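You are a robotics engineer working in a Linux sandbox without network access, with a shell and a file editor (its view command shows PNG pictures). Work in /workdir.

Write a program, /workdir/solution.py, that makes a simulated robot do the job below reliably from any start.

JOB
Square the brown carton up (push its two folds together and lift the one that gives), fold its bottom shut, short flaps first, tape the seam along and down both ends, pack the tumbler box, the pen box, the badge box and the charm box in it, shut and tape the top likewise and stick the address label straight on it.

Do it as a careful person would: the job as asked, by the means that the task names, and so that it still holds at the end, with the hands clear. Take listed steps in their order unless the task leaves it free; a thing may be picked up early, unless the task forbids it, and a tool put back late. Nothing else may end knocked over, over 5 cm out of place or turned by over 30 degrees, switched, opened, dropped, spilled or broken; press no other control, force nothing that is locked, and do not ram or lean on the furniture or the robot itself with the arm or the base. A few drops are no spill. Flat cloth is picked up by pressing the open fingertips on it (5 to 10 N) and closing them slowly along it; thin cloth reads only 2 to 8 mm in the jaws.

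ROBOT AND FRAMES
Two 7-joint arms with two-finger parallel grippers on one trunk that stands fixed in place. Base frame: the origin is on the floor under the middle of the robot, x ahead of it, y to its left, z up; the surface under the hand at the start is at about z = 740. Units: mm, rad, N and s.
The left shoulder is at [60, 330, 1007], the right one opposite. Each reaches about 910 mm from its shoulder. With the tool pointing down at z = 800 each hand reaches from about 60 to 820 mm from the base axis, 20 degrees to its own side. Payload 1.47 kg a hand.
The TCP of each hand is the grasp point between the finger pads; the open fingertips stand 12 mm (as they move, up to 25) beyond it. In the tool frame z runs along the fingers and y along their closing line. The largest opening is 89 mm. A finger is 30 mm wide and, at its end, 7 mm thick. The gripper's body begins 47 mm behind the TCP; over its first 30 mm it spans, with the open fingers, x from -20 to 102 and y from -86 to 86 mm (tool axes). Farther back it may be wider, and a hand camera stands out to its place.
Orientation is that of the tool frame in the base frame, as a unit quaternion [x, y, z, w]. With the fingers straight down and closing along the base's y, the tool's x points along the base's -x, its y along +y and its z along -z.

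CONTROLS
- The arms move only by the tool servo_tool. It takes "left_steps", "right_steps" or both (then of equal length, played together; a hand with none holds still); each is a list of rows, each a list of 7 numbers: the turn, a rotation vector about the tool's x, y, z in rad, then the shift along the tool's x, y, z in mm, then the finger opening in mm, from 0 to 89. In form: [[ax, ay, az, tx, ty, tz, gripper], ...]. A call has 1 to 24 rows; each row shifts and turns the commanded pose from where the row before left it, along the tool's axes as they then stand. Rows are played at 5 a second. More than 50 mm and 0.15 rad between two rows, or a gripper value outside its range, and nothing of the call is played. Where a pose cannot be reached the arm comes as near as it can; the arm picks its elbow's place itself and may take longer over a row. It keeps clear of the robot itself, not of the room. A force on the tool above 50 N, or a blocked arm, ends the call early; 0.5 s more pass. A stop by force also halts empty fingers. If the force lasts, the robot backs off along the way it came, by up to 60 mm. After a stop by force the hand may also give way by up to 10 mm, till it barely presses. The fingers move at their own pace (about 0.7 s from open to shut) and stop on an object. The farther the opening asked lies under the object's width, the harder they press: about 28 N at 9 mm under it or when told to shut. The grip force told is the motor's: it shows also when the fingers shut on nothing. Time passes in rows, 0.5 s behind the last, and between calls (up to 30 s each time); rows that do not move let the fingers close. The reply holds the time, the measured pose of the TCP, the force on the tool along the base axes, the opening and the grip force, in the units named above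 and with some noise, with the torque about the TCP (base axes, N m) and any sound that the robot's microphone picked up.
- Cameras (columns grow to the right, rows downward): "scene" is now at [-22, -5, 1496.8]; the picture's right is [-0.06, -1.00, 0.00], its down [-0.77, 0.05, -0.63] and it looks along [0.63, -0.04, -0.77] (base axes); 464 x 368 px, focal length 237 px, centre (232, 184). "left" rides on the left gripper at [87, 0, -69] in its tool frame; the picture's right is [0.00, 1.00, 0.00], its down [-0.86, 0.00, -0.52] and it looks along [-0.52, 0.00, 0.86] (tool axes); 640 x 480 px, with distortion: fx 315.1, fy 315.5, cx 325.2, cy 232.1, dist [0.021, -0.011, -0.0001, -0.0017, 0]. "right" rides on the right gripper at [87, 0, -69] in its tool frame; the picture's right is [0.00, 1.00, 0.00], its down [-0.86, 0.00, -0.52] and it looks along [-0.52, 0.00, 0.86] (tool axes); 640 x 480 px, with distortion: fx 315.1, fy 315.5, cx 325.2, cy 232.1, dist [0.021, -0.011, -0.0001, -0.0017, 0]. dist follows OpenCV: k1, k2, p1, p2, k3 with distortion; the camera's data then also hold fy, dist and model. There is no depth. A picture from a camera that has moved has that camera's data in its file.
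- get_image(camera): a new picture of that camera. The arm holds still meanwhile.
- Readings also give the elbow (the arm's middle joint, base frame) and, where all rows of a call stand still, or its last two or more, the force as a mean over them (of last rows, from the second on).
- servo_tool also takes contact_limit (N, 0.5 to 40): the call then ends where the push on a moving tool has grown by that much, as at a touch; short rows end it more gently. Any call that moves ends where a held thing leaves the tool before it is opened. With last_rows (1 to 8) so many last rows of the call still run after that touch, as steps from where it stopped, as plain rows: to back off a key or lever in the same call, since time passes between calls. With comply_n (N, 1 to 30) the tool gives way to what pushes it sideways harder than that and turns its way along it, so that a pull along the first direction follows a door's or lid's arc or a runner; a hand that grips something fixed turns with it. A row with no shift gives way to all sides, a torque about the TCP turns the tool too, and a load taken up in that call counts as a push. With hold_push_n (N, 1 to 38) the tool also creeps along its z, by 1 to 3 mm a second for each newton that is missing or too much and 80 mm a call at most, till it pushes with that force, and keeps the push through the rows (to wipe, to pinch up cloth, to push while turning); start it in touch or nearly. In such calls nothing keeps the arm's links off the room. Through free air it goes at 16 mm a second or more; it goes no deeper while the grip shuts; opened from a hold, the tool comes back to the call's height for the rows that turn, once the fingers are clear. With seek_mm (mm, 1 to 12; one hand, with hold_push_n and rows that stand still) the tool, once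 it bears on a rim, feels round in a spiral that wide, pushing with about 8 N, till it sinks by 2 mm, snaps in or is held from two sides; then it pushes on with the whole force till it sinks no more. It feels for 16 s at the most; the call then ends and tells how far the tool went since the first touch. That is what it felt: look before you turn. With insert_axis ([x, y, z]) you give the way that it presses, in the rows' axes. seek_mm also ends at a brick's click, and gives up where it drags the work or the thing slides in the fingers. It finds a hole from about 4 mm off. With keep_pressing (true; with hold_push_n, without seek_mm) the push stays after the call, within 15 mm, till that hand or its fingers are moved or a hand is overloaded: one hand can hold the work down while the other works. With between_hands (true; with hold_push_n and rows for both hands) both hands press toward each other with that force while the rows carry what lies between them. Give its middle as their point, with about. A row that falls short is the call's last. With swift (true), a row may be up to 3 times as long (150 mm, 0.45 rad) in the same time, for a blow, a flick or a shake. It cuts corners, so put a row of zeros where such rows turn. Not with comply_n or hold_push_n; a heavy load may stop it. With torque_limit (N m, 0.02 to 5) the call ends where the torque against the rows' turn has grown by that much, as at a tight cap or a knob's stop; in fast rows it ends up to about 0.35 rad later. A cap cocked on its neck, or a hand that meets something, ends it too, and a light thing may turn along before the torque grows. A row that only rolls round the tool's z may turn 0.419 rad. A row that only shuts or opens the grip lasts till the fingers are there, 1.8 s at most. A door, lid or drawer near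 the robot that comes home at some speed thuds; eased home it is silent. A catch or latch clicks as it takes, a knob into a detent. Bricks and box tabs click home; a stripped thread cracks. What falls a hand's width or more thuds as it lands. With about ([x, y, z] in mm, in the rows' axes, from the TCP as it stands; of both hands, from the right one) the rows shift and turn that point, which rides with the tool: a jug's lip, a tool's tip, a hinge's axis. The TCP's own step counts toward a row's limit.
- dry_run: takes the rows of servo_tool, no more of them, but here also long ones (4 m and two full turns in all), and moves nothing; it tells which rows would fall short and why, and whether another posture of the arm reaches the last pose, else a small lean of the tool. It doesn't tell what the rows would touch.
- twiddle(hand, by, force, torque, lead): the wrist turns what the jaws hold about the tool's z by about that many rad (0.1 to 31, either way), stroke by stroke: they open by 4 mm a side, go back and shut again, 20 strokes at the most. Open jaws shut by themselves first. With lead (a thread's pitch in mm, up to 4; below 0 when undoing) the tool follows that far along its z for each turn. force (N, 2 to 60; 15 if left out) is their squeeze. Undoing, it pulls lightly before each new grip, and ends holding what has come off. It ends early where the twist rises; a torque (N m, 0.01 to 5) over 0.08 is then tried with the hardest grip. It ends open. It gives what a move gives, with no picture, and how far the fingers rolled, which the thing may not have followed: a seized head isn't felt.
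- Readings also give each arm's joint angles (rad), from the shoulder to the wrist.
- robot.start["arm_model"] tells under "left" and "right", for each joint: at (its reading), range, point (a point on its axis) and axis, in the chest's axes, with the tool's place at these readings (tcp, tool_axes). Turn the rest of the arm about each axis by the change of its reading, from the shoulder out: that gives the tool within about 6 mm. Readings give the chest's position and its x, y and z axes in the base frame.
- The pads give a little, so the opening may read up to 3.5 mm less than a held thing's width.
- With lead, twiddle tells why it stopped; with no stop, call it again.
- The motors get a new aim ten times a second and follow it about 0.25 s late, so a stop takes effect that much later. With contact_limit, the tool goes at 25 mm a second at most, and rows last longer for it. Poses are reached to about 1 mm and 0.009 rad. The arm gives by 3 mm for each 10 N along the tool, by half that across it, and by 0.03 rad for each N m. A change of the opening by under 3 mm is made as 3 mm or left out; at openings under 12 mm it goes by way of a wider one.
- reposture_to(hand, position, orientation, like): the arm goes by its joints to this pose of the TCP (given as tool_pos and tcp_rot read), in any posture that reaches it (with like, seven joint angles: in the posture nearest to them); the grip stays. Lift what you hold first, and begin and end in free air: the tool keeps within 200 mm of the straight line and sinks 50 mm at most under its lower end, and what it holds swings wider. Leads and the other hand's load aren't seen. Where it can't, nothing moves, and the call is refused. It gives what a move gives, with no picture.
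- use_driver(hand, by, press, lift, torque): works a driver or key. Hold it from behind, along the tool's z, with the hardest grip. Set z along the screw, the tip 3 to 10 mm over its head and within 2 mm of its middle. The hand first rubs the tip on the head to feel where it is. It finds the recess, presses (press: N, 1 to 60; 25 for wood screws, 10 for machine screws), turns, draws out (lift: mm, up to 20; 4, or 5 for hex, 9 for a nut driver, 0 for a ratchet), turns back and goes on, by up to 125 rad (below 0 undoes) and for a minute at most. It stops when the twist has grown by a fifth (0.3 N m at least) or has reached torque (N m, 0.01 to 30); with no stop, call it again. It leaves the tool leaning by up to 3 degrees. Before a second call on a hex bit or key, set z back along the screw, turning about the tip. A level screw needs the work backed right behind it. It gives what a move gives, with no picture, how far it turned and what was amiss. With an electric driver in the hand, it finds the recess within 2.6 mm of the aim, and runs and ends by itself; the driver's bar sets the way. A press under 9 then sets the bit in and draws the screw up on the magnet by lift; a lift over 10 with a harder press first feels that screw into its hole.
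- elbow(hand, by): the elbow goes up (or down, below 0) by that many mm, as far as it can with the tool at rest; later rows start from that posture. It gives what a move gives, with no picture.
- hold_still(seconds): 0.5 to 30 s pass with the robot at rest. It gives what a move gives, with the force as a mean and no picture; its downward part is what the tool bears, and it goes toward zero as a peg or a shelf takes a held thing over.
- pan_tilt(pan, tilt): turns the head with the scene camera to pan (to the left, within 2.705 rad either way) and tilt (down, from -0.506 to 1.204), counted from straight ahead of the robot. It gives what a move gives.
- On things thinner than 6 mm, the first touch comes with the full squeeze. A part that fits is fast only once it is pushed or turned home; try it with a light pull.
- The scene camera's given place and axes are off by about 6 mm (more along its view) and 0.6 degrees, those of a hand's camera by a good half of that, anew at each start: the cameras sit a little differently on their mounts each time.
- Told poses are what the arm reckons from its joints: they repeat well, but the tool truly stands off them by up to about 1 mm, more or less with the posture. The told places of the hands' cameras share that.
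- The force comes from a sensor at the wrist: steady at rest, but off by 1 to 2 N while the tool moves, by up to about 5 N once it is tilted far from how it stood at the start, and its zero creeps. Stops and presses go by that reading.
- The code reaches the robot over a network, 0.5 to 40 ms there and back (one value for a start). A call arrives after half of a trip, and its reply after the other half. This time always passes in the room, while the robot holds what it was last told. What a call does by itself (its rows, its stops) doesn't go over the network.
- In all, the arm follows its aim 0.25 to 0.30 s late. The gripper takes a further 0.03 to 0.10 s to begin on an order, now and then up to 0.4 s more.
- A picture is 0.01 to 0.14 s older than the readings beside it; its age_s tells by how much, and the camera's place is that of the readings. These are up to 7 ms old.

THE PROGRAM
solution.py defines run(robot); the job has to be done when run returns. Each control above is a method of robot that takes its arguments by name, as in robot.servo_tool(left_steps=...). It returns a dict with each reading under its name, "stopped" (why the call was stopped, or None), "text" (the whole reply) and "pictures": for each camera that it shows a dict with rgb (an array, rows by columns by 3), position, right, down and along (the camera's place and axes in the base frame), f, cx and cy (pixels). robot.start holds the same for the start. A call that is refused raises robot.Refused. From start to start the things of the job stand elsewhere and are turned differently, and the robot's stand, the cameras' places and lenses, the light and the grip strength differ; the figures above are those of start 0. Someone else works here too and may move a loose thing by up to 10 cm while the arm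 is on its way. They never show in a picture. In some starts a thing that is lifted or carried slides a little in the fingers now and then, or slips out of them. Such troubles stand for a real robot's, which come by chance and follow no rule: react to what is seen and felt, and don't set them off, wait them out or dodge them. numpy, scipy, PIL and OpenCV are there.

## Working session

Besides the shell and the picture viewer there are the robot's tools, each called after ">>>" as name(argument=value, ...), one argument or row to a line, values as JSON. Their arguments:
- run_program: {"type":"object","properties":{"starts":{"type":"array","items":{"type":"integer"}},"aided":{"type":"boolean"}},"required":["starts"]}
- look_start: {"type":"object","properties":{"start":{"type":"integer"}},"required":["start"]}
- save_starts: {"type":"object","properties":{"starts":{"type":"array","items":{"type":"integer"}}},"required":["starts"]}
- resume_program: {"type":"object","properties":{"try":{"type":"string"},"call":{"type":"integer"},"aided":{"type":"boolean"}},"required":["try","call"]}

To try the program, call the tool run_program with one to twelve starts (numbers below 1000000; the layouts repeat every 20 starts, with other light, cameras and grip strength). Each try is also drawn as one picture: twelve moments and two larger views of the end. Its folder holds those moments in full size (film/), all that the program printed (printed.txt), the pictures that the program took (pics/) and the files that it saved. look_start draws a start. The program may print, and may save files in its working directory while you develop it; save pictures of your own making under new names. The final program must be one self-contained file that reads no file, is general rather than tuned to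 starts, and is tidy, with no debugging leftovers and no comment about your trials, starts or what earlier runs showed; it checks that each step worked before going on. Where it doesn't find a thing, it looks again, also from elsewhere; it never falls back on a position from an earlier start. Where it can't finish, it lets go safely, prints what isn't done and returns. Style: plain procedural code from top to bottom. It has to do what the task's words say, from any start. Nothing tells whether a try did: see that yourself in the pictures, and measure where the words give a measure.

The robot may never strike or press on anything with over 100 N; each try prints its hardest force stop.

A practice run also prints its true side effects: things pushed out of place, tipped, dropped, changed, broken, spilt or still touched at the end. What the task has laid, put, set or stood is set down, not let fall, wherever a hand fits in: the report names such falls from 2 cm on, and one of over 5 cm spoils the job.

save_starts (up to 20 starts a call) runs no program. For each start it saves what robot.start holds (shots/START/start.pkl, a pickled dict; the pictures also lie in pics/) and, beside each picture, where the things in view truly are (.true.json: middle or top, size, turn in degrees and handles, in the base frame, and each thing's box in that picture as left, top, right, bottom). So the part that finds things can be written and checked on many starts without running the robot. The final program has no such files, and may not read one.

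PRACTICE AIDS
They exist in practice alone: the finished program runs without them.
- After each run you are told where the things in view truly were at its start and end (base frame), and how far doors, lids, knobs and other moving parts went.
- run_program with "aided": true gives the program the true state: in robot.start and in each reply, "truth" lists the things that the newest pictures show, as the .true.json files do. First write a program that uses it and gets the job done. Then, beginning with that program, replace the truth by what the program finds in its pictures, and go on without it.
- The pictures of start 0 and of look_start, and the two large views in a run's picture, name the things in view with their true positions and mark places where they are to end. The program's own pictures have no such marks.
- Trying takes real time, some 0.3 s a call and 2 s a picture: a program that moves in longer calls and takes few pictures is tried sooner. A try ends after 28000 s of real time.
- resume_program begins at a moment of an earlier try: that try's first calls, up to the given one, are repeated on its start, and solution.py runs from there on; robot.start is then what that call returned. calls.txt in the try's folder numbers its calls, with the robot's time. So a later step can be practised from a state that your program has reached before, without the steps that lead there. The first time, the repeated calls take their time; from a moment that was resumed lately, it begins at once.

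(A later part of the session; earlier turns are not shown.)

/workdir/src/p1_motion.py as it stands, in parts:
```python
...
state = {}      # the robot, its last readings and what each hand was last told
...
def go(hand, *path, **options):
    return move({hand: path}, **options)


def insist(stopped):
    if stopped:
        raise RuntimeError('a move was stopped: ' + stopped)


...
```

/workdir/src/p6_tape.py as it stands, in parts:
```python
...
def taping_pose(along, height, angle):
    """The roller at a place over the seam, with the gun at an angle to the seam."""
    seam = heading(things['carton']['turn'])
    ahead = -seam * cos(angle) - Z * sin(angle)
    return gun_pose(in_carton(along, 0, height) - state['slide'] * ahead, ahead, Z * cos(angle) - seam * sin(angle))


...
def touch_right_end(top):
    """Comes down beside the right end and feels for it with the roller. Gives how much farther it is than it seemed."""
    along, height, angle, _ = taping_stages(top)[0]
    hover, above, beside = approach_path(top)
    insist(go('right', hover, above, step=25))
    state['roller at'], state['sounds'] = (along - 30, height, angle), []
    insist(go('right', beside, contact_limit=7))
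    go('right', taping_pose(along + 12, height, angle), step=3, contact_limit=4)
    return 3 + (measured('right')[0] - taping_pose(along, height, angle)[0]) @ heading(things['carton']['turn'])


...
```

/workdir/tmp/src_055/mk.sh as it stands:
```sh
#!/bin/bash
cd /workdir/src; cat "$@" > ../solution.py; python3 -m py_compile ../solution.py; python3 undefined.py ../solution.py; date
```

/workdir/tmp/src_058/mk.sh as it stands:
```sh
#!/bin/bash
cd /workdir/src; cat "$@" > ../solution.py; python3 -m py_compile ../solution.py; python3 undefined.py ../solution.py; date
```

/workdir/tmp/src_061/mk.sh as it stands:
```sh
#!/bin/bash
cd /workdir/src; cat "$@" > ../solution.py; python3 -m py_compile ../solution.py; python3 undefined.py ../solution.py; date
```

```bash
cd /workdir/src; cat p5_carton.py; cat ../dev/all.sh; cat ../dev/fake.py
```

```text
# ---------------------------------------------------------------- squaring the carton up

STAND_TURN, WORK_TURN = 92, 120
INVERTED, UPRIGHT = TABLE + 188.5, TABLE + 105.5       # the shut upper face, standing on the top flaps and on the bottom


def fixed_things():
    return others('carton', *BOXES)


def erecting_pose(carton, hand, angle, squeeze, sink=0):
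    """The left fingertips push the fold that stays down; the right ones lift the other fold, then pull its corner over."""
    along = heading(carton['turn'])
    lean = np.clip(angle - 25, 0, 48) if hand == 'left' else np.clip((angle - 20) * 0.6, 0, 38)
    axes = frame(-Z * cos(lean) - along * sin(lean), heading(carton['turn'] - 90))
    inward = -SIDE[hand] * (along * cos(lean) - Z * sin(lean))
    fold = 208 - 170 * (1 - cos(min(angle, 90)))
    if hand == 'left':
        height = np.interp(angle, [10, 25], [-0.3, 2.4]) + 14 * sin(lean)
        bulge = (3.5 - max(0, height - 3.5) * cos(angle)) / sin(angle) if angle > 25 else 0
        return carton['at'] + (fold - squeeze + bulge) * along + height * Z - 7 * inward - 25 * axes[:, 2], axes, 0
    corner = (fold - 240 - 170 * cos(angle) - 3.5 * sin(angle) + squeeze) * along + (5 + 170 * sin(angle) - sink) * Z
    return carton['at'] + corner - 12 * inward - 15.5 * axes[:, 2], axes, 0


def erecting_path(carton, hand):
    path = [erecting_pose(carton, hand, angle, 0) for angle in (2, 30, 60, 90) + (110, 130) * (hand == 'right')]
    first = erecting_pose(carton, hand, 2, -10)
    return [shifted(first, 50 * Z), first] + path


def squeeze_pose(hand, place, turn, roll, pitch, half):
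    """The open fingertips bear on an end wall, half from the place; roll is about the line between the hands."""
    outward = SIDE[hand] * heading(turn)
    up = spin(heading(turn), roll) @ Z
    axes = frame(-outward * cos(pitch) - up * sin(pitch), up)
    return place + half * outward - 22.5 * axes[:, 2] + 12 * np.sign(pitch) * (up - axes[:, 0]), axes, 45


def squeezing_path(hand, stages):
    """A hand's whole way: from beside the carton, through the stages, and off it again."""
    first, last = (shifted(squeeze_pose(hand, *stage, 150), 15 * Z) for stage in (stages[0], stages[-1]))
    return [first, *[squeeze_pose(hand, *stage, 115) for stage in stages], last]


def air_place():
    return point(state['work place'] + [-35, 10, 0], TABLE + 215)


def standing_stages(place, turn):
    """A quarter turn that stands the lying tube on its top flaps; it is gripped 29.5 mm off its middle."""
    goal = point(state['work place'] + 29.5 * heading(STAND_TURN - 90) - 20 * X, TABLE + 136)
    return ([(point(place, TABLE + height), turn, -40, 25) for height in (118, 190)]
            + [(air_place(), STAND_TURN, roll, 25) for roll in (-40, -10, 20, 50)]
            + [(goal + height * Z, STAND_TURN, 50, 25) for height in (60, 0)])


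def swivelling_stages(place, turn, grip=136):
    """Turns the standing carton to the heading in which both arms can work on it."""
    pitch = 35 if stretch('right', squeeze_pose('right', point(place, TABLE + grip + 15), turn, 0, 35, 150)) < 700 else 55
    return [(point(at, TABLE + grip + height), toward, 0, pitch) for at, height, toward in (
        (place, 0, turn), (place, 30, turn), (state['work place'], 30, WORK_TURN), (state['work place'], 0, WORK_TURN))]


def flipping_stages(place, turn):
    """A half turn from the top flaps onto the taped bottom."""
    goal = point(state['work place'], TABLE + 73)
    return ([(point(place, TABLE + height), turn, 180, -35) for height in (116, 166)]
            + [(air_place(), 100, roll, np.interp(roll, [0, 40, 140, 180], [35, 20, -20, -35])) for roll in range(180, -1, -10)]
            + [(goal + height * Z, WORK_TURN, 0, 35) for height in (80, 0)])


def room_at_work_place():
    """Points that the carton and the hands take up low over the table at the work place."""
    place = state['work place']
    flip = flipping_stages(place, WORK_TURN)
    ends = [flip[0], flip[-1], standing_stages(place, WORK_TURN)[-1]]
    hands = swept([squeeze_pose(hand, *stage, half) for hand in HANDS for stage in ends for half in (115, 150)])
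    return np.vstack([hands, points_of(block(place, WORK_TURN, (LENGTH + 20, WIDTH + 20, 187))),
                      points_of(block(place - 20 * X, STAND_TURN, (LENGTH + 20, WIDTH + 20, 187))),
                      points_of(block(air_place(), 100, (LENGTH, 160, 30))) + 35 * Z])


def choose_work_place():
    costs = {}
    for x in range(470, 571, 10):
        for y in range(-260, -149, 10):
            state['work place'] = point((x, y), TABLE)
            room = gaps(room_at_work_place(), fixed_things()).min()
            too_far = stretch('right', squeeze_pose('right', point((x, y), INVERTED + 50), WORK_TURN, 0, 42, 150)) - 690
            costs[x, y] = np.hypot(x - 505, y + 230) + 10 * max(0, 25 - room, too_far, state['table'][0] + 125 - x)
    state['work place'] = point(min(costs, key=costs.get), TABLE)


def tube_of(carton):
    return carton['at'] - 95 * heading(carton['turn'])


def room_for_erecting(carton):
    grips = [squeeze_pose(hand, *standing_stages(tube_of(carton), carton['turn'])[0], half) for hand in HANDS for half in (115, 150)]
    return swept(filled_in(erecting_path(carton, 'left')) + filled_in(erecting_path(carton, 'right')) + grips)


def can_erect(carton, margin):
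    stages = standing_stages(tube_of(carton), carton['turn'])
    return (gaps(room_for_erecting(carton), fixed_things()).min() > 3
            and all(on_table(erecting_pose(carton, hand, 2, 0)[0], 20) and reachable(hand, erecting_path(carton, hand), margin)
                    and reachable(hand, squeezing_path(hand, stages), margin) for hand in HANDS))


def dragging_paths(way):
    """For each hand, the poses of fingertips that press on the flat carton all the way, as far apart as can be."""
    choices = {hand: [] for hand in HANDS}
    for hand in HANDS:
        for local in [np.array([a, b, 8]) for a in range(-180, 181, 60) for b in range(-110, 111, 55)]:
            places = [stage['at'] + spin(Z, stage['turn']) @ local for stage in way]
            side = unit(point(np.mean(places, axis=0) - shoulder(hand), 0))
            path = [tips_on(place, Z, frame(-Z + 0.45 * side, side), 0) for place in places]
            if (all(on_table(place, 25) and 320 < stretch(hand, pose) < 670 for place, pose in zip(places, path))
                    and clearance(path, fixed_things()) > 15):
                choices[hand].append(path)
    pairs = [(min(a[0][1] - b[0][1] for a, b in zip(left, right)), left, right) for left in choices['left'] for right in choices['right']]
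    pairs = [pair for pair in pairs if pair[0] > 150]
    best = max(pairs, key=lambda pair: np.linalg.norm(pair[1][0][0] - pair[2][0][0]), default=None)
    return best and dict(zip(HANDS, best[1:]))


def plan_drag(carton):
    """The shortest slide and turn to a place where the carton can be squared up, else a part of that turn."""
    near = state['table'][0]
    turns = sorted({carton['turn'] + np.clip(wrap(turn - carton['turn']), -70, 70) for turn in range(70, 121, 10)})
    goals = [block((x, y), turn, FLAT) for x in np.arange(near + 130, near + 280, 20) for y in range(-360, -139, 20) for turn in turns]
    goals.sort(key=lambda goal: np.linalg.norm(goal['at'] - carton['at']) + 2 * abs(goal['turn'] - carton['turn']))
    room = min(15, gaps(points_of(carton), fixed_things()).min() - 1)
    for margin, goal in itertools.product((0.15, 0.1), goals):
        way = [block(carton['at'] + share * (goal['at'] - carton['at']), carton['turn'] + share * (goal['turn'] - carton['turn']), FLAT)
               for share in np.linspace(0, 1, 9)]
        if gaps(np.vstack([points_of(stage) for stage in way]), fixed_things()).min() < room:
            continue
        paths = dragging_paths(way)
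        if paths and (abs(goal['turn'] - 95) > 30 or all(can_erect(dict(goal, turn=goal['turn'] + more), margin) for more in (8, -8, 0))):
            return way, paths
    raise RuntimeError('the flat carton cannot be brought within reach of both hands')


def line_up_carton():
    """Clears the room for the work, and drags the flat carton round if it lies badly for the two hands."""
    for drags in range(6):
        carton = things['carton']
        if can_erect(carton, 0.08 if drags else 0.15):
            clear_work_room(np.vstack([room_at_work_place(), room_for_erecting(carton), points_of(carton)]))
            return
        way, paths = plan_drag(carton)
        clear_work_room(np.vstack([room_at_work_place(), room_for_erecting(way[-1]), *map(points_of, way)]))
        for hand in HANDS:
            insist(travel(hand, shifted(paths[hand][0], 30 * Z), *paths[hand]))
        for hand in HANDS:
            bear_down(hand, paths[hand][0], 13)
        move({hand: [shifted(pose, aim(hand)[0] - paths[hand][0][0]) for pose in paths[hand]] for hand in HANDS}, step=10)
        for hand in HANDS:
            back_off(hand, shifted(aim(hand), 100 * Z))
        find_flat_carton()
    raise RuntimeError('the flat carton could not be lined up')


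def lying_form(angle):
    """The tube on its long wall, with its short walls raised by that angle."""
    shift = -170 * cos(angle) * X
    bottom = cuboid((LENGTH, 272, 0)) - shift / 2
    return (LENGTH + abs(shift[0]), 272, WIDTH), [(np.vstack([bottom, bottom + shift + WIDTH * sin(angle) * Z]), 1)]


def raise_fold(carton):
    """Pushes the two folds together and lifts the right one; False if it did not come up."""
    def pose_of(hand, *stage):
        return erecting_pose(carton, hand, *stage)
    for hand in HANDS:
        insist(travel(hand, *erecting_path(carton, hand)))
    stopped = (both(pose_of, (2, -10), contact_limit=10)
               or both(pose_of, (2, 8), (2.5, 16), (3.5, 16), (5, 15), (7, 13), (10, 10), (14, 7), (20, 5), step=4))
    if not stopped and force('right') @ heading(carton['turn']) < -2.5:
        return not both(pose_of, *[(angle, 4 if angle < 70 else 3) for angle in range(30, 91, 10)], step=12)
    for hand in HANDS:
        away = 20 * SIDE[hand] * heading(carton['turn']) + 20 * (hand == 'left') * Z
        back_off(hand, shifted(aim(hand), away), shifted(aim(hand), away + 120 * Z))
    return False


def square_up():
    for _ in range(4):
        line_up_carton()
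        carton = things['carton']
        find_flat_carton()
        if np.linalg.norm(things['carton']['at'] - carton['at']) < 15:
            carton = things['carton']
            if raise_fold(carton):
                break
            find_flat_carton()
    else:
        raise RuntimeError('the carton did not open')
    along = heading(carton['turn'])
    things['carton'] = block(tube_of(carton), carton['turn'], (LENGTH, 272, WIDTH))
    go('right', erecting_pose(carton, 'right', 90, 3, 3))
    back_off('left', shifted(aim('left'), 10 * along + 25 * Z), shifted(aim('left'), 110 * along + 200 * Z))
    go('right', *[erecting_pose(carton, 'right', angle, 1, 3) for angle in (100, 110, 120, 129)], step=10)
    wait(15)       # the creases take a set while they are bent past square
    go('right', *[erecting_pose(carton, 'right', angle, -2, -2) for angle in range(120, 69, -10)], step=12)
    back_off('right', shifted(aim('right'), 60 * Z - 50 * along))
    state['carton forms'] = [lying_form(angle) for angle in (85, 50, 10)]
    view, (sizes, shapes) = find('carton'), zip(*state['carton forms'])
    found = match(view, 'carton', shapes, things['carton']['at'], [carton['turn']])
    if found['shape']:
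        raise RuntimeError('the carton did not stay square')
    things['carton'] = block(found['at'], found['turn'], sizes[0])


def persist(step, *arguments):
    """Runs a step on the carton. If it fails with the carton standing, looks at it anew and runs the step again."""
    for attempts_left in (2, 1, 0):
        try:
            return step(*arguments)
        except RuntimeError as trouble:
            if not attempts_left or state.get('carton held'):
                raise
            print('A step is tried again: %s.' % trouble)
        for hand in HANDS:
            back_off(hand, shifted(aim(hand), 100 * Z))
        find_carton()


def turn_carton(stages_from, form):
    """Squeezes the carton between both hands, carries it through the stages and sets it down."""
    def pose_of(hand, stage, half=115, height=0):
        return shifted(squeeze_pose(hand, *stage, half), height * Z)
    stages = stages_from(things['carton']['at'], things['carton']['turn'])
    for hand in HANDS:
        insist(travel(hand, *squeezing_path(hand, stages)))
    stopped = both(pose_of, (stages[0], 140)) or both(pose_of, (stages[0],), step=4)
    if stopped or min(SIDE[hand] * force(hand) @ heading(stages[0][1]) for hand in HANDS) < 7:
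        release_carton()
        raise RuntimeError('the hands found no hold on the carton')
    state['carton held'] = True
    insist(both(pose_of, *[(stage,) for stage in stages[1:-1]], (stages[-1], 115, 18), step=20, twist=5))
    both(pose_of, (stages[-1], 115, -4), step=2, contact_limit=4)
    release_carton()
    state['carton forms'] = [form]
    things['carton'] = block(*stages[-1][:2], form[0])


def release_carton():
    line = unit(point(aim('left')[0] - aim('right')[0], 0))
    for distance, step in ((14, 3), (22, 20)):
        move({hand: [shifted(aim(hand), distance * SIDE[hand] * line)] for hand in HANDS}, step=step)
    state['carton held'] = False


def find_carton():
    view = find('carton')
    things['carton']['turn'] = WORK_TURN + wrap(things['carton']['turn'] - WORK_TURN, 180)
    return view


def open_form(height, filling):
    """The carton with its upper flaps standing; what shows inside it, up to the height filling, does not count."""
    return (LENGTH, WIDTH, height), [(cuboid((LENGTH - 6, WIDTH - 6, height)), 1), (cuboid((LENGTH - 7, WIDTH - 7, filling)), 0)]


def stand_carton():
    persist(turn_carton, standing_stages, open_form(271, 0))
    things['carton']['at'] = state['work place'] - 20 * X
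    persist(turn_carton, swivelling_stages, open_form(271, 0))
    find_carton()
    true_up_camera()


def flip_carton():
    persist(turn_carton, flipping_stages, open_form(188, 60))
    find_carton()


# ---------------------------------------------------------------- folding the flaps

def pitched(outward, pitch):
    """Tool axes for a hand that comes from outward, pointing down by pitch, with its camera up."""
    return frame(-outward * cos(pitch) - Z * sin(pitch), Z * cos(pitch) - outward * sin(pitch))


def fold_short_flaps(top):
    """Both hands bend the short flaps past level and hold them there, so that they stay low."""
    def pose_of(hand, angle, gap=0):
        outward = SIDE[hand] * heading(things['carton']['turn'])
        along, normal = Z * cos(angle) - outward * sin(angle), outward * cos(angle) + Z * sin(angle)
        place = in_carton(121.7 * SIDE[hand], 0, top - 5.5) + 55 * along + (1.75 + gap) * normal
        return tips_on(place, normal, pitched(outward, np.interp(angle, [0, 90, 135], [42, 50, 62])), 50)
    for hand in HANDS:
        insist(travel(hand, *[pose_of(hand, *stage) for stage in ((0, 25), (0,), (45,), (90,), (110,), (50,), (40, 100))]))
    stopped = both(pose_of, (0, 5)) or both(pose_of, *[(angle,) for angle in range(10, 91, 10)], step=12)
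    down = not stopped and all(force(hand)[2] < 14 for hand in HANDS)
    if down:
        both(pose_of, (100,), (110,), step=5, contact_limit=8)
        wait(12)
    both(pose_of, *[(angle, 3) for angle in range(100, 49, -10)], step=12)
    both(pose_of, (40, 100))
    if not down:
        raise RuntimeError('the short flaps would not go down')


def edge_pose(hand, top, angle, lift=0):
    """The fingertips bear on the free edge of a long flap: the left ones on the near flap, the right ones on the far one."""
    along, across = heading(things['carton']['turn']), heading(things['carton']['turn'] - 90)
    place, lean = (100, -0.65) if hand == 'left' else (-40, 0.2)
    depth = np.interp(angle, [0, 3, 8, 20, 30, 45, 60, 90], [2.5, 5, 7, 7, 5, 3.2, 2.5, 2])
    edge = in_carton(place, -SIDE[hand] * (86.7 - 85 * sin(angle) + 1.75 * cos(angle)), top - 1.8 + 85 * cos(angle) + 1.75 * sin(angle))
    return tips_on(edge + (lift - depth) * Z, Z, frame(-Z + lean * along, across), 0)


def fold_long_flaps(top):
    """While the right hand keeps the short flaps down, the left folds the near flap; then the right folds the far one."""
    angles = (0, 3, 8, 14, 20, 30, 45, 60, 75, 90)
    paths = {hand: [edge_pose(hand, top, 0, 15)] + [edge_pose(hand, top, angle) for angle in angles] for hand in HANDS}
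    keep_down = [(in_carton(0, 35, top + height), frame(-Z, heading(things['carton']['turn'] - 90)), 89) for height in (125, 50, 1.5)]
    insist(travel('right', *keep_down, keep_down[0], *paths['right']))
    insist(travel('left', *paths['left']))
    insist(go('right', keep_down[1]) or go('right', keep_down[2], step=8))
    for hand in HANDS:
        insist(go(hand, *paths[hand], step=6))
        if force(hand)[2] > 15:
            raise RuntimeError('a long flap would not go down')
        if hand == 'left':
            back_off('right', opened(keep_down[0], 40), edge_pose('right', top, 0, 25))
        wait(5)
        back_off(hand, *[edge_pose(hand, top, angle, 6) for angle in (80, 65, 50, 40)], edge_pose(hand, top, 40, 70))


def folded_form(top, angle=52):
    """The carton with its short flaps in, and its long ones at that angle; folded ones spring half open again."""
    height = top - TABLE
    flaps = [np.vstack([cuboid((240, 0, 0), (0, (87 - reach * sin(angle)) * side), height + reach * cos(angle)) for reach in (0, 85)])
             for side in (-1, 1)]
    return (LENGTH, WIDTH, height + 8 + 85 * cos(angle)), [(part, 1) for part in [cuboid((LENGTH, WIDTH, height - 2))] + flaps]


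def fold_flaps(top):
    state['carton forms'].append(folded_form(top, 0))
    persist(fold_short_flaps, top)
    state['carton forms'] = [folded_form(top, 0), folded_form(top)]
    persist(fold_long_flaps, top)
    state['carton forms'] = [folded_form(top)]
    find_carton()


def centre_carton(top):
    """Brings the folded carton back to the work place if it has been pushed off it."""
    carton = things['carton']
    if np.linalg.norm(carton['at'] - state['work place']) > 20 or abs(carton['turn'] - WORK_TURN) > 5:
        persist(turn_carton, lambda *placing: swivelling_stages(*placing, 136 if top == INVERTED else 73), state['carton forms'][0])
        find_carton()
#!/bin/bash
cd /workdir/dev; export OMP_NUM_THREADS=1; (python3 fake.py 0 1 2 3 4 5 6 7 8 9 > ../tmp/f0.txt 2>&1 &  python3 fake.py 10 11 12 13 14 15 16 17 18 19 > ../tmp/f1.txt 2>&1; wait); cat ../tmp/f0.txt ../tmp/f1.txt | sed 's/The carton is packed, taped and labelled./OK/; s/Not done.*//; s/the \(left\|right\) arm/\1/g; s/change_posture/cp/g' | grep -v "^   sim" | cut -c1-400
exec(open('world.py').read())
import copy, traceback
REAL = dict(globals())
class Kin:
    class Refused(Exception): pass
    def __init__(s, start):
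        s.start = start; s.q = {h: np.array(start[h + '_joint angles'], float)[None] for h in HANDS}; s.w = {h: 89 for h in HANDS}; s.t = 0; s.cmd = {}
    def reply(s):
        r = {'stopped': None, 'text': '', 'clock': s.t}
        for h in HANDS:
            p, a, j, _ = arm_chain(h, s.q[h])
            r.update({h + '_tool_pos': p[0], h + '_tcp_rot': Rotation.from_matrix(a[0]).as_quat(), h + '_joint angles': s.q[h][0], h + '_elbow': j[0, 3],
                      h + '_contact_force': np.zeros(3), h + '_width': s.w[h], h + '_finger_force': 20})
        return r
    def servo_tool(s, left_steps=None, right_steps=None, **k):
        for h, rows in (('left', left_steps), ('right', right_steps)):
            if not rows: continue
            assert len(rows) <= 24
            p, a, _, _ = arm_chain(h, s.q[h]); p, a = p[0], a[0]
            for r in rows:
                assert np.linalg.norm(r[:3]) <= 0.15 and np.linalg.norm(r[3:6]) <= 50 and 0 <= r[6] <= 89, r
                p = p + a @ r[3:6]; a = a @ Rotation.from_rotvec(r[:3]).as_matrix(); s.w[h] = r[6]
                s.q[h], miss, _ = solve_arm(h, (p, a), s.q[h], 4)
        s.t += 0.2 * len(left_steps or right_steps) + 0.6
        return s.reply()
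    def elbow(s, hand, by): return s.reply()
    def dry_run(s, **k):
        rows = list(k.values())[0]; r = np.array(rows); assert 0 < len(rows) <= 24 and np.linalg.norm(r[:, :3], axis=1).sum() < 12 and np.linalg.norm(r[:, 3:6], axis=1).sum() < 3900
        return {"text": ""}
    def hold_still(s, seconds): s.t += seconds; return s.reply()
    def reposture_to(s, hand, position, like, orientation): s.q[hand] = np.array(like)[None]; s.t += 4; print('P' + hand[0], end=' '); return s.reply()
_move = move
def move(paths, *a, **k):
    r = _move(paths, *a, **k)
    if r: print('[%s: %s]' % ('<'.join(f.name for f in traceback.extract_stack()[-2:-6:-1] if f.name != 'go'), r), end=' ')
    return r
_cp = change_posture
def change_posture(*a):
    n = len(a[2]); r = _cp(*a)
    if len(a[2]) == n: r0, r = r, 'no posture'
    else: r0 = r
    if r and 'no posture' in r: print('[%s: %s]' % ('<'.join(f.name for f in traceback.extract_stack()[-3:-6:-1]), r), end=' ')
    if r and 'no posture' in r and os.environ.get('V'):
        hand, path, _ = a; print('\n  at', aim(hand)[0], reading(hand, 'joint angles'), 'clear now %.0f' % clearance([aim(hand)], others(), state['load'][hand]), 'to', path[0][0], len(path))
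        height = max(TABLE + max(170, things['carton']['size'][2]) + 100, TABLE + 100 + np.linalg.norm(np.reshape(state['load'][hand], (-1, 3)), axis=1).max(initial=0))
        print('  path alone %.2f' % max(postures_for(hand, path, 200)[1], default=-9))
        for entry in [raised(hand, path[0], height), raised(hand, (np.array([380, 400 * SIDE[hand], height]), *path[0][1:]), height)]:
            q, sc = postures_for(hand, way_over(hand, entry, path[0]) + path[1:]); print('  entry', entry[0], len(q), (sc > 0.05).sum(), 'best %.2f' % max(sc, default=-9), 'swing', sorted(round(swing_room(hand, x)) for x in q[sc > 0.05])[-4:])
    return r0
def picture(c): return None
def spot(view, name): return dict(copy.deepcopy(things[name]), clear=True, form=0) if name != 'carton' else dict(things[name], size=np.array(state['carton forms'][0][0], float), clear=True, form=0)
def find_flat_carton():
    if 'goal' in state: things['carton'] = state.pop('goal')
    state['carton forms'] = [solid(FLAT)]; find('carton')
_pd = plan_drag
def plan_drag(c): w, p = _pd(c); state['goal'] = w[-1]; print('drag', end=' '); return w, p
def holds(h, w): return True
def has_gun(): return True
_sl = swing_like
def swing_like(*a):
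    r = _sl(*a)
    if not r: print('[no room<%s]' % sys._getframe(1).f_code.co_name, reading(a[0], 'joint angles'), aim(a[0])[0].round(), [round(swing_room(a[0], solve_arm(a[0], shifted(a[1], h * Z), a[2][None], 30)[0][0])) for h in (0, 100, 200)], end=' ')
    return r
def push_on(*a): return PUSH if sys._getframe(1).f_code.co_name == 'roll' else 0
def tape_share(*a): return 1
def sample(*a): return np.array([99])
def coloured(*a): return 0
def match(view, name, shapes, at, turns): return dict(at=at, turn=turns[0], seen=1, shape=0)
def bear_down(h, pose, n): go(h, pose); return 0
def lower(h, pose): go(h, pose); return 0
def force(h):
    n = sys._getframe(1).f_code.co_name, sys._getframe(2).f_code.co_name
    return -5 * heading(things['carton']['turn']) if 'raise_fold' in n else 10 * SIDE[h] * Y if 'turn_carton' in n else np.zeros(3)
def survey():
    [park(h) for h in HANDS]; state['gun home'] = things['gun']
def check_tape_runs(): pass
_tre = touch_right_end
def touch_right_end(top): _tre(top); return 0
def label_on_carton(): look('right', in_carton(0, 0, UPRIGHT), 280); return dict(at=in_carton(0, 41, TABLE), turn=things['carton']['turn'])
_carry = carry
def carry(name, hand, *a): print('%s:%s' % (hand[0], name[:3]), *([a[0], a[1]['at'][:2], round(a[1]['turn'])] if os.environ.get('B') else []), end=' '); return _carry(name, hand, *a)
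_begin = begin
FAKE = dict(globals())
for s in map(int, sys.argv[1:]):
    DROOP = 12 * (s % 2); begin = _begin
    globals().update({n: REAL[n] for n in ('picture', 'spot', 'sample', 'coloured', 'match')}); world(s); globals().update({n: FAKE[n] for n in ('picture', 'spot', 'sample', 'coloured', 'match')}); t0 = time.time(); k = Kin(state['robot'].start); state['robot'] = k; state['readings'].update(k.reply()); state['aim'] = {h: (*measured(h)[:2], 89) for h in HANDS}
    for key in ('gun home', 'roller at', 'goal', 'carton held'): state.pop(key, None)
    def begin(r): pass
    print(s, end=': '); run(k); print('   sim %.0f cpu %.0f' % (k.t, time.time() - t0), flush=True)
```

```bash
cd /workdir/src; python3 - <<'E'
s=open('p6_tape.py').read()
s=s.replace("""    state['roller at'], state['sounds'] = (along - 30, height, angle), []
    insist(go('right', beside, contact_limit=7))
    go('right', taping_pose(along + 12, height, angle), step=3, contact_limit=4)
""","""    state['roller at'] = along - 30, height, angle
    insist(go('right', beside, contact_limit=7))
    go('right', taping_pose(along + 12, height, angle), step=3, contact_limit=4)
    state['sounds'] = []
""")
open('p6_tape.py','w').write(s)
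E
./mk.sh p[1-8]_*.py; cd ../dev; time ./all.sh
```

```text
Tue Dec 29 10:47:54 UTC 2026
0: r:bad Pl Pr Pl Pl Pr Pr Pr Pl l:tum r:tum r:pen r:bad r:cha Pr Pl Pr Pr Pr Pl Pl Pl Pl Pl OK
1: Pl drag l:pen Pl Pl Pr Pl Pr Pr Pl Pr Pr Pr Pl l:tum r:tum r:pen r:bad r:cha Pr Pl Pr Pl Pr Pr Pr Pl Pl Pl Pl Pl OK
2: Pl Pr Pl Pl Pr Pl Pl Pr Pr Pr Pl Pl l:tum Pl r:tum Pl l:pen r:pen r:bad r:cha Pr r:cha Pl Pr Pl Pr Pr Pr Pl Pl Pl OK
3: Pr drag l:pen Pl Pl Pr Pl Pr Pl Pr Pr Pr Pl l:pen l:tum Pl Pl r:tum r:pen r:bad r:cha r:cha Pl Pl Pr Pr Pr Pl Pl Pl Pl Pl OK
4: Pr Pr Pr Pl Pl Pr Pr Pr Pl r:tum l:pen Pl r:pen l:bad Pl Pl r:bad r:cha Pr Pl Pl Pr Pr Pr Pl Pl Pl OK
5: drag Pr Pl Pr Pr Pl Pl Pl Pr Pr Pr Pl l:tum r:tum r:pen r:bad l:cha Pl r:cha Pl Pl Pl Pl Pr Pr Pr Pl Pl OK
6: l:pen Pl Pl Pl Pr [travel<fold_long_flaps<persist: right fell short] Pr Pl Pl Pr Pr Pr Pl Pl l:tum r:tum r:pen r:bad Pr l:cha r:cha Pr Pl Pr Pl Pr Pr Pr [take_posture<take_label<stick_label: left fell short] Pl Pl Pl Pl OK
7: Pr Pl Pl Pr Pr Pr Pl l:tum Pl r:tum r:pen r:bad r:cha Pl Pl Pr Pr Pr Pl Pl Pl Pl OK
8: l:pen Pr Pl Pl Pl Pr Pr Pr Pl Pl l:tum r:tum Pl r:pen r:bad Pr r:cha Pr Pr Pl Pr Pr Pr [take_posture<take_label<stick_label: left fell short] Pl Pl Pl OK
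9: Pr Pl Pr Pl Pl Pr Pl Pr Pr Pr Pl r:tum r:pen r:bad l:cha r:cha Pr Pl Pr Pr Pr Pl Pl Pl Pl Pl OK
10: l:pen Pl Pl Pr Pl Pr Pl Pl Pr Pr Pr Pl Pl l:tum Pl r:tum r:pen r:bad r:cha Pr Pl Pl Pr Pr Pr Pl Pl Pl [cp<cp<travel: left fell short] Pl Pl OK
11: Pl Pr Pl Pr Pl Pr Pr Pr Pl Pl l:tum Pl r:tum r:pen l:bad r:bad Pr r:cha Pl Pl Pr Pr Pr Pl Pl Pl OK
12: Pr r:cha Pr Pr Pr Pr Pl Pl Pr Pr Pr Pl l:tum Pl Pl r:tum r:pen r:bad Pr r:cha Pl Pl Pr Pr Pr [take_posture<take_label<stick_label: left fell short] Pl Pl [cp<cp<travel: left fell short] Pl OK
13: l:tum r:pen Pl Pr Pr Pr Pl Pl Pr Pr Pr Pl r:tum r:pen r:bad r:cha Pl Pr Pr Pr Pl Pl Pl Pl Pl OK
14: Pl drag l:pen Pr Pl Pr [cp<cp<travel: right fell short] Pr Pl Pr Pr Pr Pl Pl l:tum r:tum Pl r:pen r:bad l:cha Pl Pl r:cha Pl Pl Pr Pr Pr Pl Pl Pl Pl Pl OK
15: drag r:pen Pl Pl Pr Pr Pr Pl Pr Pl Pl Pr Pr Pr Pl Pl l:tum Pl r:tum r:pen r:bad r:cha Pr Pl Pl Pr Pr Pr Pl Pl Pl Pl Pl OK
16: l:bad Pl Pr Pr Pl Pl Pr Pr Pr Pl l:tum r:tum r:pen r:bad r:cha Pr r:cha Pl Pr Pr Pr Pl Pl Pl Pl OK
17: [cp<cp<travel: left fell short] Pl Pl Pr Pr Pr Pl Pr Pr Pr Pl r:tum r:pen r:bad l:cha r:cha Pl Pl Pr Pr Pr Pl Pl Pl Pl OK
18: drag l:pen Pr Pl Pr Pl Pl Pr Pr Pl Pl Pr Pr Pr Pl Pl l:tum Pl r:tum l:pen r:pen l:bad r:bad r:cha Pr Pl Pr Pl Pr Pr Pr Pl Pl Pl Pl OK
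19: Pl Pr Pr [cp<cp<travel: right fell short] Pr Pl Pr Pr Pr Pl l:tum Pl r:tum l:pen r:pen r:bad l:cha Pl r:cha Pl Pl Pr Pr Pr Pl Pl Pl Pl OK
real	4m24.176s
user	8m38.359s
sys	0m0.224s
```

```bash
cd /workdir/src; ./mk.sh p[1-8]_*.py d0_debug.py; rm -rf ../tmp/src_064; cp -r ../src ../tmp/src_064; df -h /workdir | tail -1
```

```text
undefined Spy line 2016
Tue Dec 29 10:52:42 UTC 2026
/dev/vda        252G  4.5G   77G   6% /
```

>>> run_program(
  starts=[160,161,162,163,164,165,166,167,168,169,170,179],
  aided=true,
)

```text
start 160: the program ran to its end; ended at 420 s after 204 calls; force stops 0; side effects: none; picture: runs/064_start160/film.png
truly, at the start (base frame, mm): brown carton middle [440.0, -160.0, 742.0], turned -90.0 degrees; tumbler box middle [538.0, 242.0, 768.0], turned -148.0 degrees; brown carton inside top [395.0, -160.0, 828.0], turned -90.0 degrees; pen box middle [388.0, 87.0, 752.0], turned -77.0 degrees; badge box middle [618.0, -77.0, 755.0], turned 21.0 degrees; charm box middle [511.0, 8.0, 752.0], turned 122.0 degrees; address label middle [650.0, 75.0, 830.0], turned -90.0 degrees; brown carton back wall middle [440.0, -330.0, 752.0], turned to 178.0 degrees (shut 90.0, open 0.0); brown carton back bottom flap middle [346.0, -330.0, 752.0], turned to 0.0 degrees (shut 90.0, open 0.0); brown carton back top flap middle [534.0, -330.0, 752.0], turned to 0.0 degrees (shut 90.0, open 0.0); brown carton left wall middle [440.0, -125.0, 749.0], turned to 2.0 degrees (shut 90.0, open 0.0); brown carton front bottom flap middle [346.0, -160.0, 742.0], turned to 0.0 degrees (shut 90.0, open 0.0); brown carton left bottom flap middle [350.0, -125.0, 749.0], turned to 0.0 degrees (shut 90.0, open 0.0); brown carton front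 top flap middle [534.0, -160.0, 742.0], turned to 0.0 degrees (shut 90.0, open 0.0); brown carton left top flap middle [530.0, -125.0, 749.0], turned to 0.0 degrees (shut 90.0, open 0.0); label block middle [650.0, 75.0, 785.0], turned -90.0 degrees
truly, at the end (base frame, mm): brown carton middle [428.0, -275.0, 876.0], turned -60.0 degrees; tumbler box middle [538.0, 242.0, 768.0], turned -148.0 degrees; brown carton inside top [504.0, -232.0, 921.0], turned -60.0 degrees; pen box middle [388.0, 87.0, 752.0], turned -77.0 degrees; badge box middle [308.0, 179.0, 755.0], turned 150.0 degrees; charm box middle [489.0, 28.0, 752.0], turned 120.0 degrees; address label middle [650.0, 75.0, 830.0], turned -90.0 degrees; blue tape gun middle [527.0, -587.0, 769.0], turned 11.0 degrees; brown carton front bottom flap middle [466.0, -254.0, 927.0], turned to 90.3 degrees (shut 90.0, open 0.0); brown carton front top flap middle [429.0, -275.0, 783.0], turned to 0.4 degrees (shut 90.0, open 0.0); brown carton back bottom flap middle [542.0, -211.0, 927.0], turned to 90.3 degrees (shut 90.0, open 0.0); brown carton left bottom flap middle [465.0, -164.0, 923.0], turned to 90.0 degrees (shut 90.0, open 0.0)
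truly, parts that move: brown carton back wall turns from 90 (shut) to 0 (open) degrees: 178 at the start, 49.4 to 178 on the way, 90.3 at the end; brown carton back bottom flap turns from 90 (shut) to 0 (open) degrees: 0 at the start, 0 to 90.3 on the way, 90.3 at the end; brown carton back top flap turns from 90 (shut) to 0 (open) degrees: 0 at the start, -0.1 to 2 on the way, 1.3 at the end; brown carton left wall turns from 90 (shut) to 0 (open) degrees: 2 at the start, 2 to 130.6 on the way, 89.7 at the end; brown carton front bottom flap turns from 90 (shut) to 0 (open) degrees: 0 at the start, 0 to 90.3 on the way, 90.3 at the end; brown carton left bottom flap turns from 90 (shut) to 0 (open) degrees: 0 at the start, 0 to 106.3 on the way, 90 at the end; brown carton front top flap turns from 90 (shut) to 0 (open) degrees: 0 at the start, -0.1 to 1.1 on the way, 0.4 at the end; brown carton left top flap turns from 90 (shut) to 0 (open) degrees: 0 at the start, 0 to 0 on the way, -0 at the end
Stopped: 'NoneType' object is not subscriptable. Not done: taping the bottom, turning the carton over, packing the boxes, folding the top, taping the top, sticking the label on.

start 161: the program ran to its end; ended at 480 s after 227 calls; force stops 0; side effects: none; picture: runs/064_start161/film.png
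truly, at the start (base frame, mm): brown carton middle [527.0, -199.0, 742.0], turned -64.0 degrees; tumbler box middle [748.0, 216.0, 768.0], turned 11.0 degrees; brown carton inside top [487.0, -218.0, 828.0], turned -64.0 degrees; pen box middle [584.0, 7.0, 752.0], turned -172.0 degrees; badge box middle [719.0, -64.0, 755.0], turned 0.0 degrees; charm box middle [506.0, 130.0, 752.0], turned 2.0 degrees; address label middle [731.0, 95.0, 830.0], turned -93.0 degrees; brown carton front bottom flap middle [442.0, -240.0, 742.0], turned to 0.0 degrees (shut 90.0, open 0.0); brown carton left bottom flap middle [431.0, -206.0, 749.0], turned to 0.0 degrees (shut 90.0, open 0.0); brown carton back bottom flap middle [516.0, -393.0, 752.0], turned to 0.0 degrees (shut 90.0, open 0.0); brown carton left wall middle [512.0, -167.0, 749.0], turned to 2.0 degrees (shut 90.0, open 0.0); brown carton back wall middle [600.0, -352.0, 752.0], turned to 178.0 degrees (shut 90.0, open 0.0); brown carton front top flap middle [612.0, -159.0, 742.0], turned to 0.0 degrees (shut 90.0, open 0.0); brown carton left top flap middle [593.0, -129.0, 749.0], turned to 0.0 degrees (shut 90.0, open 0.0); brown carton back top flap middle [685.0, -312.0, 752.0], turned to 0.0 degrees (shut 90.0, open 0.0); blue tape gun middle [609.0, -546.0, 769.0], turned 12.0 degrees
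truly, at the end (base frame, mm): brown carton middle [432.0, -256.0, 876.0], turned -61.0 degrees; tumbler box middle [748.0, 216.0, 768.0], turned 11.0 degrees; brown carton inside top [508.0, -214.0, 921.0], turned -61.0 degrees; pen box middle [400.0, 120.0, 752.0], turned -90.0 degrees; badge box middle [719.0, -64.0, 755.0], turned 0.0 degrees; charm box middle [506.0, 130.0, 752.0], turned 2.0 degrees; address label middle [731.0, 95.0, 830.0], turned -93.0 degrees; brown carton front bottom flap middle [470.0, -235.0, 927.0], turned to 90.3 degrees (shut 90.0, open 0.0); brown carton front top flap middle [433.0, -256.0, 783.0], turned to 0.3 degrees (shut 90.0, open 0.0); blue tape gun middle [654.0, -534.0, 769.0], turned 13.0 degrees; brown carton back bottom flap middle [547.0, -193.0, 927.0], turned to 90.3 degrees (shut 90.0, open 0.0)
truly, parts that move: brown carton front bottom flap turns from 90 (shut) to 0 (open) degrees: 0 at the start, -0.1 to 90.3 on the way, 90.3 at the end; brown carton left bottom flap turns from 90 (shut) to 0 (open) degrees: 0 at the start, 0 to 105.2 on the way, 90 at the end; brown carton back bottom flap turns from 90 (shut) to 0 (open) degrees: 0 at the start, 0 to 90.3 on the way, 90.3 at the end; brown carton left wall turns from 90 (shut) to 0 (open) degrees: 2 at the start, 2 to 131.1 on the way, 89.7 at the end; brown carton back wall turns from 90 (shut) to 0 (open) degrees: 178 at the start, 48.9 to 178 on the way, 90.3 at the end; brown carton front top flap turns from 90 (shut) to 0 (open) degrees: 0 at the start, 0 to 1.1 on the way, 0.3 at the end; brown carton left top flap turns from 90 (shut) to 0 (open) degrees: 0 at the start, 0 to 0 on the way, 0 at the end; brown carton back top flap turns from 90 (shut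) to 0 (open) degrees: 0 at the start, 0 to 2 on the way, 1.7 at the end
Stopped: 'NoneType' object is not subscriptable. Not done: taping the bottom, turning the carton over, packing the boxes, folding the top, taping the top, sticking the label on.

start 162: the program ran to its end; ended at 637 s after 314 calls; force stops 8, the hardest at 50 N; side effects: none; picture: runs/064_start162/film.png
truly, at the start (base frame, mm): brown carton middle [377.0, -146.0, 742.0], turned -80.0 degrees; tumbler box middle [634.0, 247.0, 768.0], turned 172.0 degrees; brown carton inside top [334.0, -154.0, 828.0], turned -80.0 degrees; pen box middle [684.0, 108.0, 752.0], turned 92.0 degrees; badge box middle [381.0, 69.0, 755.0], turned -114.0 degrees; charm box middle [569.0, -4.0, 752.0], turned -94.0 degrees; address label middle [569.0, 124.0, 830.0], turned -101.0 degrees; leaflet middle [747.0, -208.0, 873.0], turned -85.0 degrees; brown carton back top flap middle [499.0, -297.0, 752.0], turned to 0.0 degrees (shut 90.0, open 0.0); brown carton back wall middle [407.0, -313.0, 752.0], turned to 178.0 degrees (shut 90.0, open 0.0); brown carton front top flap middle [470.0, -130.0, 742.0], turned to 0.0 degrees (shut 90.0, open 0.0); brown carton left top flap middle [460.0, -96.0, 749.0], turned to 0.0 degrees (shut 90.0, open 0.0); blue tape gun middle [536.0, -523.0, 769.0], turned -5.0 degrees; brown carton left wall middle [371.0, -112.0, 749.0], turned to 2.0 degrees (shut 90.0, open 0.0); brown carton back bottom flap middle [314.0, -330.0, 752.0], turned to 0.0 degrees (shut 90.0, open 0.0); label block middle [569.0, 124.0, 785.0], turned -101.0 degrees
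truly, at the end (base frame, mm): brown carton middle [396.0, -108.0, 876.0], turned -85.0 degrees; tumbler box middle [634.0, 247.0, 768.0], turned 172.0 degrees; pen box middle [684.0, 108.0, 752.0], turned 92.0 degrees; badge box middle [381.0, 69.0, 755.0], turned -114.0 degrees; charm box middle [584.0, 3.0, 752.0], turned -85.0 degrees; address label middle [569.0, 124.0, 830.0], turned -101.0 degrees; blue tape gun middle [613.0, -705.0, 769.0], turned 28.0 degrees; brown carton right bottom flap middle [490.0, -179.0, 925.0], turned to 87.7 degrees (shut 90.0, open 0.0)
truly, parts that move: brown carton back top flap turns from 90 (shut) to 0 (open) degrees: 0 at the start, -0.1 to 2 on the way, 1.3 at the end; brown carton back wall turns from 90 (shut) to 0 (open) degrees: 178 at the start, 49.1 to 178 on the way, 90.2 at the end; brown carton front top flap turns from 90 (shut) to 0 (open) degrees: 0 at the start, -0.3 to 1.7 on the way, 0.9 at the end; brown carton left top flap turns from 90 (shut) to 0 (open) degrees: 0 at the start, 0 to 0 on the way, -0 at the end; brown carton left wall turns from 90 (shut) to 0 (open) degrees: 2 at the start, 2 to 130.9 on the way, 89.8 at the end; brown carton back bottom flap turns from 90 (shut) to 0 (open) degrees: 0 at the start, 0 to 90.3 on the way, 52.5 at the end; brown carton front bottom flap turns from 90 (shut) to 0 (open) degrees: 0 at the start, 0 to 90.3 on the way, 52.6 at the end; brown carton right wall turns from 90 (shut) to 0 (open) degrees: 2 at the start, 2 to 91.7 on the way, 89.7 at the end
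A stroke of tape was broken off: no tape comes off the roll.
The tape gun is not back in its place: a move was stopped: stopped in row 17 (right hand): the force on the tool passed its limit at 50 N (the readings are from after the stop); the commanded pose is now the measured one.
Stopped: a move was stopped: stopped in row 17 (right hand): the force on the tool passed its limit at 50 N (the readings are from after the stop); the commanded pose is now the measured one. Not done: taping the bottom, turning the carton over, packing the boxes, folding the top, taping the top, sticking the label on.

start 163: the program ran to its end; ended at 632 s after 299 calls; force stops 0; side effects: none; picture: runs/064_start163/film.png
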